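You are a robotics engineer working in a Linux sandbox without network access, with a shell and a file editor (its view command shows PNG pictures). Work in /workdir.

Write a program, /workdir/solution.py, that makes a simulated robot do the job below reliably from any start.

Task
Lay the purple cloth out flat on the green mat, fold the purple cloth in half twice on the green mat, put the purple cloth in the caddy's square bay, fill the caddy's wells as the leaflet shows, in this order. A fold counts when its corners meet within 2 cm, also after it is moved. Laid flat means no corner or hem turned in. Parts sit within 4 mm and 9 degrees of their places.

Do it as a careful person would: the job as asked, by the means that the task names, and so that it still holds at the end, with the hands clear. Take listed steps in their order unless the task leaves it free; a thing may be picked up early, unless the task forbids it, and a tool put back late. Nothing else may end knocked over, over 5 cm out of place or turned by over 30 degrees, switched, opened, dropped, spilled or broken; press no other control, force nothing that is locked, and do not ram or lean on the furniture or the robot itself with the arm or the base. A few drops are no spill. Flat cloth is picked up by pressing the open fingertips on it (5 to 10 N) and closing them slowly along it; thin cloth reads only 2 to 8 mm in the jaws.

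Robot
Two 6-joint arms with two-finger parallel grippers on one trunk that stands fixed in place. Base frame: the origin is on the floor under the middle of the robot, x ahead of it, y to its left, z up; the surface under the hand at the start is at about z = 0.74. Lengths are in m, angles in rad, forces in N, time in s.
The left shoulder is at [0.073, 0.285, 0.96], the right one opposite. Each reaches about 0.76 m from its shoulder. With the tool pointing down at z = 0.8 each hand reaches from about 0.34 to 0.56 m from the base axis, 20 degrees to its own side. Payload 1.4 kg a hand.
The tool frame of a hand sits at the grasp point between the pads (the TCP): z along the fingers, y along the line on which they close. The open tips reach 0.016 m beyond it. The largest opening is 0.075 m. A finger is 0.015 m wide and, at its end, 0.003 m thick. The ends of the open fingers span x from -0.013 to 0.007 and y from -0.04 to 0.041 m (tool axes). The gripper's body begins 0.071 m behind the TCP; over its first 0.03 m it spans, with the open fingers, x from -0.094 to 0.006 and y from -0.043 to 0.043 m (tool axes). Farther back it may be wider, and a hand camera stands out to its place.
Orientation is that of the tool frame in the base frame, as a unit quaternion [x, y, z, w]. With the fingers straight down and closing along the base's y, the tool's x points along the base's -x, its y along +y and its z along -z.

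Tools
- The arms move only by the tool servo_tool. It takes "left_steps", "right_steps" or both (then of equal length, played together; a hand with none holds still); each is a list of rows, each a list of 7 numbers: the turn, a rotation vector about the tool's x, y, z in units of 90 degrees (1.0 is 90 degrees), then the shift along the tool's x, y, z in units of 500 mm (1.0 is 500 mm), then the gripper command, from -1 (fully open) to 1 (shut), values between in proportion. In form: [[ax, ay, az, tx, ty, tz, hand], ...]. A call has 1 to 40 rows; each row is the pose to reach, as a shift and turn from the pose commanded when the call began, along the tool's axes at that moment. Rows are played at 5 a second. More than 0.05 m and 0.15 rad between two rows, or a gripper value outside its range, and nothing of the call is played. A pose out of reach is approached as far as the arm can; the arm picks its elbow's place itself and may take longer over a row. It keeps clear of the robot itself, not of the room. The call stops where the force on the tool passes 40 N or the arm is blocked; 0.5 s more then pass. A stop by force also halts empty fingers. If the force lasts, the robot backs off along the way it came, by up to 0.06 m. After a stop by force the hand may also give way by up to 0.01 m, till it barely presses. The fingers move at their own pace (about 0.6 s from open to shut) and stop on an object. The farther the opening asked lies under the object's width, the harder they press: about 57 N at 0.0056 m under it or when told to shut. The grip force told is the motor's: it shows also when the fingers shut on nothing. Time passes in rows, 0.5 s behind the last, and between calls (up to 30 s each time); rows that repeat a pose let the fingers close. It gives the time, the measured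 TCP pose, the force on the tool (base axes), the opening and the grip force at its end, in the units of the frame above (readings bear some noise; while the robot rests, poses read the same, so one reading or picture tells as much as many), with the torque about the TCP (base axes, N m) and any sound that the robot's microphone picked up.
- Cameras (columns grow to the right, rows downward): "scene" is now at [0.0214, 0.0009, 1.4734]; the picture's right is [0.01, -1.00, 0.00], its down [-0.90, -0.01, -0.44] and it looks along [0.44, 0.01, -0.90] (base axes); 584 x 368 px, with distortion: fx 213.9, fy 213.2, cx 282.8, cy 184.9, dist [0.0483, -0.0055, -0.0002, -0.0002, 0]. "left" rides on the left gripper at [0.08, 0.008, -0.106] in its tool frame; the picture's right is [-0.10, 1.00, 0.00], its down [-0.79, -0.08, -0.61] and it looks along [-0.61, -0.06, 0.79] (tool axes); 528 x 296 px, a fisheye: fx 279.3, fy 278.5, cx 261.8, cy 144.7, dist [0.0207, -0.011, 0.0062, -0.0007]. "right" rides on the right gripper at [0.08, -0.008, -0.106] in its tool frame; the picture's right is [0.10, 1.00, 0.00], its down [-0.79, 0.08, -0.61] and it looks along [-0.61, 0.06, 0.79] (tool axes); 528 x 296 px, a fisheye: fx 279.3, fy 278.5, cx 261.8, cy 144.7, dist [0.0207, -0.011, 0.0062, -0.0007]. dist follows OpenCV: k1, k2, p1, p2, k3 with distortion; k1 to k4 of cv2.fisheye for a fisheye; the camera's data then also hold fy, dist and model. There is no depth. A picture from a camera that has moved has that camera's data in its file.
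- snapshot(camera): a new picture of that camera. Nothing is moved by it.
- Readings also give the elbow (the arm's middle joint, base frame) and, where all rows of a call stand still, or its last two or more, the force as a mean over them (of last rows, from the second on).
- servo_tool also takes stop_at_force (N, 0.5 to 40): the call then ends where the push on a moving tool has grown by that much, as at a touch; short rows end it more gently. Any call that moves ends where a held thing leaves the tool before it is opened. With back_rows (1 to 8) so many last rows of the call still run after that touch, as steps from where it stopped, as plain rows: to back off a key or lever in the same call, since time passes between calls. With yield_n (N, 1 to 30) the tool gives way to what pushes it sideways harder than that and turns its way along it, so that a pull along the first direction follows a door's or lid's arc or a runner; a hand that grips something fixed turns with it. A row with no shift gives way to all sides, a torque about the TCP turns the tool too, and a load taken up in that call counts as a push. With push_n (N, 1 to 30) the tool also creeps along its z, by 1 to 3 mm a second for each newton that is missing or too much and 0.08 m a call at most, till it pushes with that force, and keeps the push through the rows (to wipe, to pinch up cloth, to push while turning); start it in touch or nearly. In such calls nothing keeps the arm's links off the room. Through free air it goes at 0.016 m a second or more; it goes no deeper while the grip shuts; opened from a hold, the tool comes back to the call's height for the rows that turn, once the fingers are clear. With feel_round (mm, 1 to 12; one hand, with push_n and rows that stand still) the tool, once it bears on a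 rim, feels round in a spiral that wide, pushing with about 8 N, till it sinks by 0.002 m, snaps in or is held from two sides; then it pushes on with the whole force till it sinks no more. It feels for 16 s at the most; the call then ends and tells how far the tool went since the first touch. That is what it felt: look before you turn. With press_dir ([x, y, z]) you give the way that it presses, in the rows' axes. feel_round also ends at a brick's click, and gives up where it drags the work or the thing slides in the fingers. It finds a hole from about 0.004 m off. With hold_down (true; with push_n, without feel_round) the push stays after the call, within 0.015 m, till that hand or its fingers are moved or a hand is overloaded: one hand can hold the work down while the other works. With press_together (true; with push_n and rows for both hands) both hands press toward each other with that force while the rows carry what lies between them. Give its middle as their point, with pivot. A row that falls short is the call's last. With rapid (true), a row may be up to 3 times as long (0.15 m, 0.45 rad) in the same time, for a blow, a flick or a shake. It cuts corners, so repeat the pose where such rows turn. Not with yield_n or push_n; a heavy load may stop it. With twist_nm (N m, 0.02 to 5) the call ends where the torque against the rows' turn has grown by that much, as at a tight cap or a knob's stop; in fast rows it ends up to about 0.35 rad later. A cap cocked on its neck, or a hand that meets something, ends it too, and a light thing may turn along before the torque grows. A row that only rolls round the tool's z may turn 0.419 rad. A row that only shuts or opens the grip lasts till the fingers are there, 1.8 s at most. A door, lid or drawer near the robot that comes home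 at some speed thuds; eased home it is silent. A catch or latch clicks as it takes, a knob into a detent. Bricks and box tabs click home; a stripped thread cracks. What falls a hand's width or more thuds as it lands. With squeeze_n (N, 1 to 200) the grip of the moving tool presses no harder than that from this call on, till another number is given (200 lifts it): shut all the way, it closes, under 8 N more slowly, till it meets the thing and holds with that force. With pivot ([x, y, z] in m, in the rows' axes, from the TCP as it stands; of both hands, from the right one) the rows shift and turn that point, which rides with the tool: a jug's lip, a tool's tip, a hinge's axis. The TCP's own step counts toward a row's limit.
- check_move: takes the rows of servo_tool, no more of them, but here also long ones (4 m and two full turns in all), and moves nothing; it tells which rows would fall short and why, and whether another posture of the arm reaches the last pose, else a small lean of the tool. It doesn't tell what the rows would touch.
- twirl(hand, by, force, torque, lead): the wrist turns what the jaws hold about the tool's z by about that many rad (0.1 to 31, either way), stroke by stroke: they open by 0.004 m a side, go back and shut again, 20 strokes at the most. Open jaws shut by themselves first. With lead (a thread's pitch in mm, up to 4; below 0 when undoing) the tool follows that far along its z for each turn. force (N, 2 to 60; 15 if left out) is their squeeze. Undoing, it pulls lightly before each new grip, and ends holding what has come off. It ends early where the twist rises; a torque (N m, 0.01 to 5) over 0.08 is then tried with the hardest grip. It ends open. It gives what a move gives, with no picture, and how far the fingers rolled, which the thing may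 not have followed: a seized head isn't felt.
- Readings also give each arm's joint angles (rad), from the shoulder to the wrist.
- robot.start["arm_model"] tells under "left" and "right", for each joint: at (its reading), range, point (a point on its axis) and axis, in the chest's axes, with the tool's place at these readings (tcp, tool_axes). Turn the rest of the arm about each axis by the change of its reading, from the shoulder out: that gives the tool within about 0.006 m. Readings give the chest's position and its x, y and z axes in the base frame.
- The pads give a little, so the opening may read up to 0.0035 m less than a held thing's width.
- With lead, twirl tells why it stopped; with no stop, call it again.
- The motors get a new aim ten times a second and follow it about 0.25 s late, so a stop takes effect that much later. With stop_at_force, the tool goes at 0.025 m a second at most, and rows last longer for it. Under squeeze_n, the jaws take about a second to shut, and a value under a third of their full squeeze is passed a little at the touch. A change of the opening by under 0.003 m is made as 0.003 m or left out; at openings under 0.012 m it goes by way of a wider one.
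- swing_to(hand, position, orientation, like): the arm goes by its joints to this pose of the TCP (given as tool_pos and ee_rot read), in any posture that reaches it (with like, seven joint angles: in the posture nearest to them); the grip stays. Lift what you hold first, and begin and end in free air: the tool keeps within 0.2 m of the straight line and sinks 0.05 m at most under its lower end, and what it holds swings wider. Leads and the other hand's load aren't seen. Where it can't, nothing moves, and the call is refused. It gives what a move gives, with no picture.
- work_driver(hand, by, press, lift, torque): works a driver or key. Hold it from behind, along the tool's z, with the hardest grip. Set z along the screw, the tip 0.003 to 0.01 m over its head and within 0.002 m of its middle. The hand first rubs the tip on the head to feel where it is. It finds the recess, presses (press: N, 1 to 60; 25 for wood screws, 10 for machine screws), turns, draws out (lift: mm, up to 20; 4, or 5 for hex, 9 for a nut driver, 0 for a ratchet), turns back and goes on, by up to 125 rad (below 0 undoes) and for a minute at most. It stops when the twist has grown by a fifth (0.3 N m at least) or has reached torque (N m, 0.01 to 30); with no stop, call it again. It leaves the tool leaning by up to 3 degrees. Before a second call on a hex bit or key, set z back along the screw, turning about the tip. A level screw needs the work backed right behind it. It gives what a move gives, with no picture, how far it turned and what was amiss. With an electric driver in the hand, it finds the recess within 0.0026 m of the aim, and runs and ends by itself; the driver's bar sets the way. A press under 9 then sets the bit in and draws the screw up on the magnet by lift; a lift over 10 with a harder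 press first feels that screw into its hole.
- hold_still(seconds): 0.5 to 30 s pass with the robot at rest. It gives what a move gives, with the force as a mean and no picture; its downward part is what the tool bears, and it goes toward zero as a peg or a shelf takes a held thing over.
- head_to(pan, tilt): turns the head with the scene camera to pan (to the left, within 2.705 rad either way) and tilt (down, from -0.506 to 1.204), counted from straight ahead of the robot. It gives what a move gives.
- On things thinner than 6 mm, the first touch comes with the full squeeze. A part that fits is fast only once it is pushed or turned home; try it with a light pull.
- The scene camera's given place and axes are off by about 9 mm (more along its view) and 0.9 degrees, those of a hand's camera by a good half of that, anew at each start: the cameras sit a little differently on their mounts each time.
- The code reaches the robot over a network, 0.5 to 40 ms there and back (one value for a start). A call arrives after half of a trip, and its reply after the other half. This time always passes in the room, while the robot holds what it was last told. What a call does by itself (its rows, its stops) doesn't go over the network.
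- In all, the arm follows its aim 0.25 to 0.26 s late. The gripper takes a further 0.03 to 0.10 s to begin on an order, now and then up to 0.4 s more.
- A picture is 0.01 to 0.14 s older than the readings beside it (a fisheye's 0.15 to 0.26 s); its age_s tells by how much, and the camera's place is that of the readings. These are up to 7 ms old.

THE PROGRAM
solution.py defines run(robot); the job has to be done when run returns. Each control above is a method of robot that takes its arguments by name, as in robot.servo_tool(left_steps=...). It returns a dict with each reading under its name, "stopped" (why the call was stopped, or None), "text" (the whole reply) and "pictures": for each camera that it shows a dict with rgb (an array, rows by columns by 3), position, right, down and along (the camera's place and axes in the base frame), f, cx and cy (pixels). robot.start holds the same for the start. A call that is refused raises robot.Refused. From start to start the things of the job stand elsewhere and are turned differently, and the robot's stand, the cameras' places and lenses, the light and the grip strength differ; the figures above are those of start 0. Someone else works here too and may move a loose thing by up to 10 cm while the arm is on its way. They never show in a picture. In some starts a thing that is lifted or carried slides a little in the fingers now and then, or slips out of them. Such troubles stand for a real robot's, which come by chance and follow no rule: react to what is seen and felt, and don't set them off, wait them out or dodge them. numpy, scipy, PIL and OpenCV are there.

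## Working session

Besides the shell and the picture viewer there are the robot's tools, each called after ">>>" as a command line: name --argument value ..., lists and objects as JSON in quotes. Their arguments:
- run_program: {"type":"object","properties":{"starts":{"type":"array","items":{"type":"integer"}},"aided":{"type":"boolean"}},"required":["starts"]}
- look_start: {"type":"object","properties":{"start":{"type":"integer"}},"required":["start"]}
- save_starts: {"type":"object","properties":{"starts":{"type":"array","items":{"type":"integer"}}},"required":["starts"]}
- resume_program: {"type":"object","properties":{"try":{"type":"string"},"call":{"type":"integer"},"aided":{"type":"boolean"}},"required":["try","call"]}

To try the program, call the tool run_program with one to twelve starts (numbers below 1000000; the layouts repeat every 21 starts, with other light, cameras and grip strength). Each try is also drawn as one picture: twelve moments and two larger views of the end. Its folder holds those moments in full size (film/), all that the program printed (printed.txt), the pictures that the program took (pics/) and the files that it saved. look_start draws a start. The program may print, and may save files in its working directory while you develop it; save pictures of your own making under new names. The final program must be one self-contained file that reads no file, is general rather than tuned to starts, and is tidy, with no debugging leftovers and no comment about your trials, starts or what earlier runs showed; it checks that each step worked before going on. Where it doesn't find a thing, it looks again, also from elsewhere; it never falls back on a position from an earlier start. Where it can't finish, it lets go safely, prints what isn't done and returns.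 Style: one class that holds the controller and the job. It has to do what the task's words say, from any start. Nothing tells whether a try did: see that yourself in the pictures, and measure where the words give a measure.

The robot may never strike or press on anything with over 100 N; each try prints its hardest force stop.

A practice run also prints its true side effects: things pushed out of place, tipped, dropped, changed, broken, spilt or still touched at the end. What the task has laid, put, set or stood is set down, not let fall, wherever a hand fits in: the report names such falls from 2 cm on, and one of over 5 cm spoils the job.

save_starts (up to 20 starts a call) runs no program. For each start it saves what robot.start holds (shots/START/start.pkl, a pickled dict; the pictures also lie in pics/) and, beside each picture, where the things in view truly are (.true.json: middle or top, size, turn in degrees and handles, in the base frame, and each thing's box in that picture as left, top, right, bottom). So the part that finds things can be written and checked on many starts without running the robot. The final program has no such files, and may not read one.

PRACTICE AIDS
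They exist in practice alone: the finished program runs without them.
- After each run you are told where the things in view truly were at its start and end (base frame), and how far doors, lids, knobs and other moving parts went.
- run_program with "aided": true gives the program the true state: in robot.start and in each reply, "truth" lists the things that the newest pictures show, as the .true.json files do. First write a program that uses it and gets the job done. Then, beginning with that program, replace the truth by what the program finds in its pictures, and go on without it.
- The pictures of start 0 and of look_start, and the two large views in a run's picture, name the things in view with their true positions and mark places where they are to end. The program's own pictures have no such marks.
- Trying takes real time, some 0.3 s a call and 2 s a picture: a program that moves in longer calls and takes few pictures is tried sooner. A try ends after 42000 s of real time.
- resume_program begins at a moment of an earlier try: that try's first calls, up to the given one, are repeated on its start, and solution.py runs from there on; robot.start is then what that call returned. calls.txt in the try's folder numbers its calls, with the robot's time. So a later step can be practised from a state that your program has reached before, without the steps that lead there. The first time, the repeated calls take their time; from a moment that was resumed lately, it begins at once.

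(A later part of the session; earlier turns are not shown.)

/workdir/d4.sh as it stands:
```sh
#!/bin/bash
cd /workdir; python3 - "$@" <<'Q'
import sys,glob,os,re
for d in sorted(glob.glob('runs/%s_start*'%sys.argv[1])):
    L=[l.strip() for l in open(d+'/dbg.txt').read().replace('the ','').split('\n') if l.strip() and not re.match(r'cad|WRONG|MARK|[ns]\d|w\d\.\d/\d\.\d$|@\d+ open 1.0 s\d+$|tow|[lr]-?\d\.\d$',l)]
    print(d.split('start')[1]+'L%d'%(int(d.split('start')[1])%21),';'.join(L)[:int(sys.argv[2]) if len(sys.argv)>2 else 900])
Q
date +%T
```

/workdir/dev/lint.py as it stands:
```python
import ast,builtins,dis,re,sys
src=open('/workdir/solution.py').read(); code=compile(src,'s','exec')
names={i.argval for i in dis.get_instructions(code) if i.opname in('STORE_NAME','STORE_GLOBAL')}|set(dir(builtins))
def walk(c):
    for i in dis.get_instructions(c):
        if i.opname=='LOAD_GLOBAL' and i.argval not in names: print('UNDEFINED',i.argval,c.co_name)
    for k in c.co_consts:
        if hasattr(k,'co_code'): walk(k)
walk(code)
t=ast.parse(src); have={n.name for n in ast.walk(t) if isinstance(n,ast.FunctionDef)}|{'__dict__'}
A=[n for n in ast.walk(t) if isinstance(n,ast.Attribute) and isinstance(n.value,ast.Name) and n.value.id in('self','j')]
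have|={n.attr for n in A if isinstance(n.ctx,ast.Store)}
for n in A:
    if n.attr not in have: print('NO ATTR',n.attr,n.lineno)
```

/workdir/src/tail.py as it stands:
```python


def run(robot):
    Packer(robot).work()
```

>>> run_program --starts '[735,736,738,739,740,743,744,746,748,751,754,755]' --aided true

```text
start 735: the program ran to its end; ended at 462 s after 293 calls; force stops 0; side effects: none; picture: runs/235_start735/film.png
truly, at the start (base frame, m): purple cloth middle [0.394, -0.103, 0.749], its own corners [[0.497, -0.137, 0.762], [0.211, -0.103, 0.766], [0.267, -0.099, 0.748], [0.549, -0.03, 0.743]], 43% lying open; green mat top [0.376, 0.191, 0.741], turned -77.0 degrees; caddy's square bay top [0.517, -0.268, 0.745], turned -77.0 degrees; wax tin middle [0.316, -0.39, 0.76], turned 96.0 degrees; chrome paste tin middle [0.383, -0.455, 0.76], turned -109.0 degrees; alloy polish bottle middle [0.378, -0.337, 0.782], turned -143.0 degrees; touch-up paint bottle middle [0.245, -0.412, 0.77], turned -130.0 degrees; visor spray bottle middle [0.303, -0.475, 0.785], turned 6.0 degrees; saddle soap bottle middle [0.279, -0.329, 0.78], turned 141.0 degrees; spoke brush middle [0.241, -0.201, 0.777], turned -31.0 degrees; caddy middle [0.531, -0.327, 0.755], turned -77.0 degrees
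truly, at the end (base frame, m):

start 736: the program ran to its end; ended at 452 s after 294 calls; force stops 0; side effects: none; picture: runs/235_start736/film.png
truly, at the start (base frame, m): purple cloth middle [0.424, -0.208, 0.749], its own corners [[0.522, -0.254, 0.762], [0.242, -0.185, 0.766], [0.299, -0.187, 0.748], [0.587, -0.154, 0.743]], 43% lying open; green mat top [0.443, 0.086, 0.741], turned -84.0 degrees; caddy's square bay top [0.526, -0.386, 0.745], turned -84.0 degrees; wax tin middle [0.265, -0.42, 0.76], turned 27.0 degrees; chrome paste tin middle [0.364, -0.424, 0.76], turned 151.0 degrees; alloy polish bottle middle [0.278, -0.541, 0.782], turned 158.0 degrees; touch-up paint bottle middle [0.348, -0.5, 0.77], turned -160.0 degrees; visor spray bottle middle [0.312, -0.651, 0.785], turned 32.0 degrees; saddle soap bottle middle [0.374, -0.335, 0.78], turned 28.0 degrees; spoke brush middle [0.405, -0.608, 0.777], turned 71.0 degrees; caddy middle [0.532, -0.446, 0.755], turned -84.0 degrees
truly, at the end (base frame, m):

start 738: the program ran to its end; ended at 586 s after 356 calls; force stops 0; side effects: none; picture: runs/235_start738/film.png
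truly, at the start (base frame, m): purple cloth middle [0.547, 0.027, 0.749], its own corners [[0.631, -0.041, 0.762], [0.375, 0.091, 0.766], [0.43, 0.075, 0.748], [0.718, 0.041, 0.743]], 43% lying open; green mat top [0.633, 0.309, 0.741], turned -97.0 degrees; caddy's square bay top [0.605, -0.17, 0.745], turned -97.0 degrees; wax tin middle [0.457, -0.186, 0.76], turned -97.0 degrees; chrome paste tin middle [0.376, -0.358, 0.76], turned -109.0 degrees; alloy polish bottle middle [0.419, -0.284, 0.782], turned -168.0 degrees; touch-up paint bottle middle [0.451, -0.083, 0.77], turned -45.0 degrees; visor spray bottle middle [0.367, -0.117, 0.785], turned 2.0 degrees; saddle soap bottle middle [0.354, -0.186, 0.78], turned 33.0 degrees; spoke brush middle [0.329, -0.271, 0.777], turned 82.0 degrees; caddy middle [0.598, -0.231, 0.755], turned -97.0 degrees
truly, at the end (base frame, m):

start 739: the program ran to its end; ended at 552 s after 314 calls; force stops 0; side effects: none; picture: runs/235_start739/film.png
truly, at the start (base frame, m): purple cloth middle [0.485, 0.067, 0.749], its own corners [[0.561, -0.01, 0.762], [0.322, 0.151, 0.766], [0.375, 0.129, 0.748], [0.656, 0.061, 0.743]], 43% lying open; green mat top [0.604, 0.336, 0.741], turned -104.0 degrees; caddy's square bay top [0.519, -0.136, 0.745], turned -104.0 degrees; wax tin middle [0.35, -0.135, 0.76], turned 37.0 degrees; chrome paste tin middle [0.296, -0.302, 0.76], turned -45.0 degrees; alloy polish bottle middle [0.336, -0.237, 0.782], turned -118.0 degrees; touch-up paint bottle middle [0.283, -0.121, 0.77], turned 80.0 degrees; visor spray bottle middle [0.225, -0.309, 0.785], turned 80.0 degrees; saddle soap bottle middle [0.289, -0.025, 0.78], turned -131.0 degrees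; spoke brush middle [0.202, -0.25, 0.777], turned 137.0 degrees; caddy middle [0.504, -0.195, 0.755], turned -104.0 degrees; polishing kit leaflet middle [0.752, -0.222, 0.873], turned -105.0 degrees
truly, at the end (base frame, m):

start 740: the program ran to its end; ended at 522 s after 306 calls; force stops 0; side effects: none; picture: runs/235_start740/film.png
truly, at the start (base frame, m): purple cloth middle [0.496, 0.03, 0.749], its own corners [[0.598, -0.005, 0.762], [0.313, 0.033, 0.766], [0.369, 0.037, 0.748], [0.652, 0.101, 0.743]], 43% lying open; green mat top [0.483, 0.324, 0.741], turned -77.0 degrees; caddy's square bay top [0.617, -0.136, 0.745], turned -77.0 degrees; wax tin middle [0.435, -0.325, 0.76], turned 78.0 degrees; chrome paste tin middle [0.519, -0.397, 0.76], turned 119.0 degrees; alloy polish bottle middle [0.332, -0.085, 0.782], turned -128.0 degrees; touch-up paint bottle middle [0.457, -0.171, 0.77], turned 120.0 degrees; visor spray bottle middle [0.402, -0.161, 0.785], turned -155.0 degrees; saddle soap bottle middle [0.453, -0.089, 0.78], turned -150.0 degrees; spoke brush middle [0.43, -0.229, 0.777], turned -91.0 degrees
truly, at the end (base frame, m):

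start 743: the program ran to its end; ended at 551 s after 307 calls; force stops 0; side effects: none; picture: runs/235_start743/film.png
truly, at the start (base frame, m): purple cloth middle [0.429, 0.107, 0.749], its own corners [[0.517, 0.046, 0.762], [0.253, 0.159, 0.766], [0.308, 0.148, 0.748], [0.598, 0.133, 0.743]], 43% lying open; green mat top [0.495, 0.394, 0.741], turned -93.0 degrees; caddy's square bay top [0.5, -0.085, 0.745], turned -93.0 degrees; wax tin middle [0.306, -0.125, 0.76], turned 164.0 degrees; chrome paste tin middle [0.352, -0.001, 0.76], turned 111.0 degrees; alloy polish bottle middle [0.244, -0.031, 0.782], turned 36.0 degrees; touch-up paint bottle middle [0.243, -0.194, 0.77], turned -21.0 degrees; visor spray bottle middle [0.348, -0.193, 0.785], turned 21.0 degrees; saddle soap bottle middle [0.261, -0.256, 0.78], turned -136.0 degrees; spoke brush middle [0.338, -0.313, 0.777], turned -81.0 degrees; caddy middle [0.496, -0.146, 0.755], turned -93.0 degrees
truly, at the end (base frame, m):

start 744: the program ran to its end; ended at 700 s after 435 calls; force stops 0; side effects: none; picture: runs/235_start744/film.png
truly, at the start (base frame, m): purple cloth middle [0.444, 0.077, 0.749], its own corners [[0.552, 0.077, 0.762], [0.27, 0.02, 0.766], [0.322, 0.042, 0.748], [0.568, 0.195, 0.743]], 43% lying open; green mat top [0.335, 0.351, 0.741], turned -58.0 degrees; caddy's square bay top [0.612, -0.041, 0.745], turned -58.0 degrees; wax tin middle [0.456, -0.142, 0.76], turned 160.0 degrees; chrome paste tin middle [0.543, -0.28, 0.76], turned -63.0 degrees; alloy polish bottle middle [0.486, -0.214, 0.782], turned 154.0 degrees; touch-up paint bottle middle [0.546, -0.206, 0.77], turned -146.0 degrees;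 visor spray bottle middle [0.487, -0.337, 0.785], turned -43.0 degrees; saddle soap bottle middle [0.374, -0.101, 0.78], turned -163.0 degrees; spoke brush middle [0.415, -0.217, 0.777], turned 168.0 degrees
truly, at the end (base frame, m):

start 746: the program ran to its end; ended at 747 s after 453 calls; force stops 0; side effects: none; picture: runs/235_start746/film.png
truly, at the start (base frame, m): purple cloth middle [0.531, -0.209, 0.749], its own corners [[0.628, -0.255, 0.762], [0.349, -0.187, 0.766], [0.405, -0.189, 0.748], [0.693, -0.155, 0.743]], 43% lying open; green mat top [0.549, 0.085, 0.741], turned -83.0 degrees; caddy's square bay top [0.633, -0.387, 0.745], turned -83.0 degrees; wax tin middle [0.412, -0.489, 0.76], turned 68.0 degrees; chrome paste tin middle [0.462, -0.358, 0.76], turned -9.0 degrees; alloy polish bottle middle [0.499, -0.573, 0.782], turned 27.0 degrees; touch-up paint bottle middle [0.444, -0.639, 0.77], turned 32.0 degrees; visor spray bottle middle [0.435, -0.583, 0.785], turned -165.0 degrees; saddle soap bottle middle [0.396, -0.343, 0.78], turned -105.0 degrees; spoke brush middle [0.495, -0.501, 0.777], turned 171.0 degrees
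truly, at the end (base frame, m):

start 748: the program ran to its end; ended at 601 s after 369 calls; force stops 0; side effects: none; picture: runs/235_start748/film.png
truly, at the start (base frame, m): purple cloth middle [0.466, -0.227, 0.749], its own corners [[0.565, -0.271, 0.762], [0.284, -0.21, 0.766], [0.341, -0.21, 0.748], [0.628, -0.17, 0.744]], 42% lying open; green mat top [0.499, 0.062, 0.741], turned -82.0 degrees; caddy's square bay top [0.593, -0.408, 0.745], turned -82.0 degrees; wax tin middle [0.367, -0.499, 0.76], turned 136.0 degrees; chrome paste tin middle [0.439, -0.627, 0.76], turned 69.0 degrees; alloy polish bottle middle [0.345, -0.366, 0.782], turned -81.0 degrees; touch-up paint bottle middle [0.451, -0.516, 0.77], turned -21.0 degrees; visor spray bottle middle [0.41, -0.563, 0.785], turned -87.0 degrees; saddle soap bottle middle [0.43, -0.404, 0.78], turned 171.0 degrees; spoke brush middle [0.334, -0.569, 0.777], turned 102.0 degrees
truly, at the end (base frame, m):

start 751: the program ran to its end; ended at 590 s after 353 calls; force stops 0; side effects: none; picture: runs/235_start751/film.png
truly, at the start (base frame, m): purple cloth middle [0.491, -0.181, 0.749], its own corners [[0.589, -0.226, 0.762], [0.309, -0.16, 0.766], [0.366, -0.162, 0.748], [0.654, -0.126, 0.743]], 43% lying open; green mat top [0.507, 0.113, 0.741], turned -83.0 degrees; caddy's square bay top [0.595, -0.359, 0.745], turned -83.0 degrees; wax tin middle [0.443, -0.525, 0.76], turned 32.0 degrees; chrome paste tin middle [0.366, -0.461, 0.76], turned -83.0 degrees; alloy polish bottle middle [0.317, -0.226, 0.782], turned -176.0 degrees; touch-up paint bottle middle [0.447, -0.423, 0.77], turned -144.0 degrees; visor spray bottle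 middle [0.449, -0.604, 0.785], turned -143.0 degrees; saddle soap bottle middle [0.365, -0.397, 0.78], turned 143.0 degrees; spoke brush middle [0.441, -0.335, 0.777], turned 30.0 degrees
truly, at the end (base frame, m):

start 754: the program ran to its end; ended at 781 s after 493 calls; force stops 0; side effects: none; picture: runs/235_start754/film.png
truly, at the start (base frame, m): purple cloth middle [0.477, 0.059, 0.749], its own corners [[0.584, 0.065, 0.762], [0.306, -0.009, 0.766], [0.357, 0.016, 0.748], [0.594, 0.184, 0.743]], 43% lying open; green mat top [0.352, 0.326, 0.741], turned -55.0 degrees; caddy's square bay top [0.651, -0.049, 0.745], turned -55.0 degrees; wax tin middle [0.549, -0.165, 0.76], turned -64.0 degrees; chrome paste tin middle [0.569, -0.356, 0.76], turned 127.0 degrees; alloy polish bottle middle [0.506, -0.255, 0.782], turned -2.0 degrees; touch-up paint bottle middle [0.423, -0.13, 0.77], turned 67.0 degrees; visor spray bottle middle [0.578, -0.227, 0.785], turned 84.0 degrees; saddle soap bottle middle [0.474, -0.201, 0.78], turned 53.0 degrees; spoke brush middle [0.474, -0.079, 0.777], turned 132.0 degrees
truly, at the end (base frame, m):

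start 755: the program ran to its end; ended at 785 s after 475 calls; force stops 0; side effects: none; picture: runs/235_start755/film.png
truly, at the start (base frame, m): purple cloth middle [0.516, -0.191, 0.749], its own corners [[0.617, -0.229, 0.762], [0.333, -0.183, 0.766], [0.389, -0.181, 0.748], [0.674, -0.124, 0.743]], 43% lying open; green mat top [0.511, 0.104, 0.741], turned -79.0 degrees; caddy's square bay top [0.631, -0.36, 0.745], turned -79.0 degrees; wax tin middle [0.493, -0.434, 0.76], turned -71.0 degrees; chrome paste tin middle [0.487, -0.528, 0.76], turned -114.0 degrees; alloy polish bottle middle [0.471, -0.35, 0.782], turned 72.0 degrees; touch-up paint bottle middle [0.429, -0.458, 0.77], turned 133.0 degrees; visor spray bottle middle [0.402, -0.535, 0.785], turned 51.0 degrees; saddle soap bottle middle [0.359, -0.311, 0.78], turned 93.0 degrees; spoke brush middle [0.479, -0.603, 0.777], turned 114.0 degrees
truly, at the end (base frame, m):
```

```bash
cd /workdir; ./d4.sh 235 2500 | sed 's/^\([0-9L]*\) .*PARTS/\1/; s/l[01]\.[0-9] h[0-9]*;//g; s/;#[a-z ]*;OK/ OK/g; s/;s\([0-9]*\);s\1/ \1/g' | cut -c1-900
```

```text
735L0;#wax t;notip wax t;#alloy;notip alloy;#wax t OK;#chrom OK;#alloy OK;#touch OK;#spoke OK;#saddl OK;#visor OK;DONE
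736L1;#wax t;notip wax t;#touch;notip touch;#wax t OK;#chrom OK;#alloy OK;#touch OK;#spoke OK;#saddl OK;#visor OK;DONE
738L3;#wax t;notip wax t;#visor;notip visor;#wax t OK;#chrom OK;#alloy OK;#touch OK;#spoke;spoke brush did not go into its well;#spoke OK;#saddl OK;#visor OK;DONE
739L4;#wax t;notip wax t;#saddl;notip saddl;#wax t OK;#chrom OK;#alloy OK;#touch OK;#spoke NOTFOUND;#spoke;spoke brush is no longer under hand;#spoke NOTFOUND;#spoke OK;#saddl OK;#visor OK;DONE
740L5;#chrom;notip chrom;#touch NOTFOUND;#touch;notip touch;#wax t;wax tin is no longer under hand;MOVED wax t (-7 -50) 0;#wax t OK;#chrom OK;#alloy OK;#touch NOTFOUND;#touch OK;#spoke OK;#saddl OK;#visor OK;DONE
743L8;#wax t;notip wax t;#alloy NOTFOUND;#alloy;notip alloy;#wax t;wax tin is no longer under hand;MOVED wax t (-72 -3) 0;#wax t;!110  r:meet robot's;!111  r:meet robot's;!114  r:meet robot's;!115  r:meet robot's OK;#chrom OK;#alloy NOTFOUND;#alloy OK;#touch OK;#spoke OK;#saddl OK;#visor OK;DONE
744L9;#wax t;notip wax t;#spoke;notip spoke;#wax t;wax tin is no longer under hand;MOVED wax t (-0 69) 0;#wax t;#wax t OK;#chrom NOTFOUND;#chrom OK;#touch;aside;up1 (-1 3);tilt 0;MOVED touch (-212 216) 0;#slide (-37 -23) OK;CADDY (-33 -0) -5deg;#alloy NOTFOUND;#alloy OK;#touch OK;#spoke OK;#slide (-28 -15) OK;CADDY (-22 1) -3deg;#saddl OK;#visor OK;#slide (30 18) OK;DONE
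746L11;#chrom;notip chrom;#saddl;TIPPED saddl 90;MOVED saddl (-5 1) 90;#wax t OK;#chrom;chrome paste tin is no longer under hand;#chrom;#chrom OK;#slide (-24 -3) OK;CADDY (-24 -2) -5deg;#alloy OK;#touch OK;#spoke OK;#slide (-35 -2) OK;CADDY (-29 -0) -2deg;#saddl;#saddl;aside;up1 (-0 0);tilt 0;MOVED saddl (38 151) 0;#saddl OK;#visor OK;#slide (32 4) OK;DONE
748L13;#wax t;notip wax t;#spoke;TIPPED spoke 90;MOVED spoke (2 -7) 90;#wax t OK;#chrom OK;#alloy OK;#touch OK;#spoke;#spoke;aside;up1 (-0 -1);tilt 0;MOVED spoke (75 442) 0;#spoke OK;#slide (-32 -4) OK;CADDY (-26 3) -3deg;#saddl OK;#visor OK;DONE
751L16;#chrom;notip chrom;#alloy;TIPPED alloy 90;MOVED alloy (-8 -5) 90;#wax t OK;#chrom OK;#alloy;#alloy;aside;up1 (1 -0);tilt 0;MOVED alloy (111 73) 0;#alloy OK;#touch OK;#spoke OK;#saddl OK;#visor OK;DONE
754L19;#chrom;notip chrom;#visor;notip visor;#wax t NOTFOUND;#wax t;wax tin is no longer under hand;#wax t NOTFOUND;#wax t OK;#spoke;aside;up1 (-1 1);tilt 0;MOVED spoke (-103 70) 0;#visor;aside;up1 (-1 2);tilt 0;MOVED visor (-263 298) 0;#slide (-54 -38) OK;MOVED saddl (-11 -15) 0;CADDY (-57 -1) -4deg;#chrom OK;#slide (-28 -16) OK;CADDY (-29 1) -5deg;#alloy OK;#touch OK;#spoke OK;#slide (-23 -11) OK;CADDY (-20 2) -3deg;#saddl OK;#visor OK;#slide (74 45) OK;DONE
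755L20;#chrom;notip chrom;#visor;TIPPED visor 90;MOVED visor (28 -13) 90;#wax t;wax tin is no longer under hand;MOVED wax t (-84 41) 0;#wax t OK;#chrom OK;#slide (-25 -5) OK;CADDY (-20 2) -4deg;#alloy OK;#touch OK;#spoke OK;#slide (-40 -6);!313 3r held thing left too OK;#slide (-36 -5) OK;CADDY (-30 1) -4deg;#saddl NOTFOUND;#saddl OK;#visor;#visor;aside;up1 (-0 -1);tilt 0;MOVED visor (-9 372) 0;#visor OK;#slide (34 4) OK;DONE
18:47:07
```

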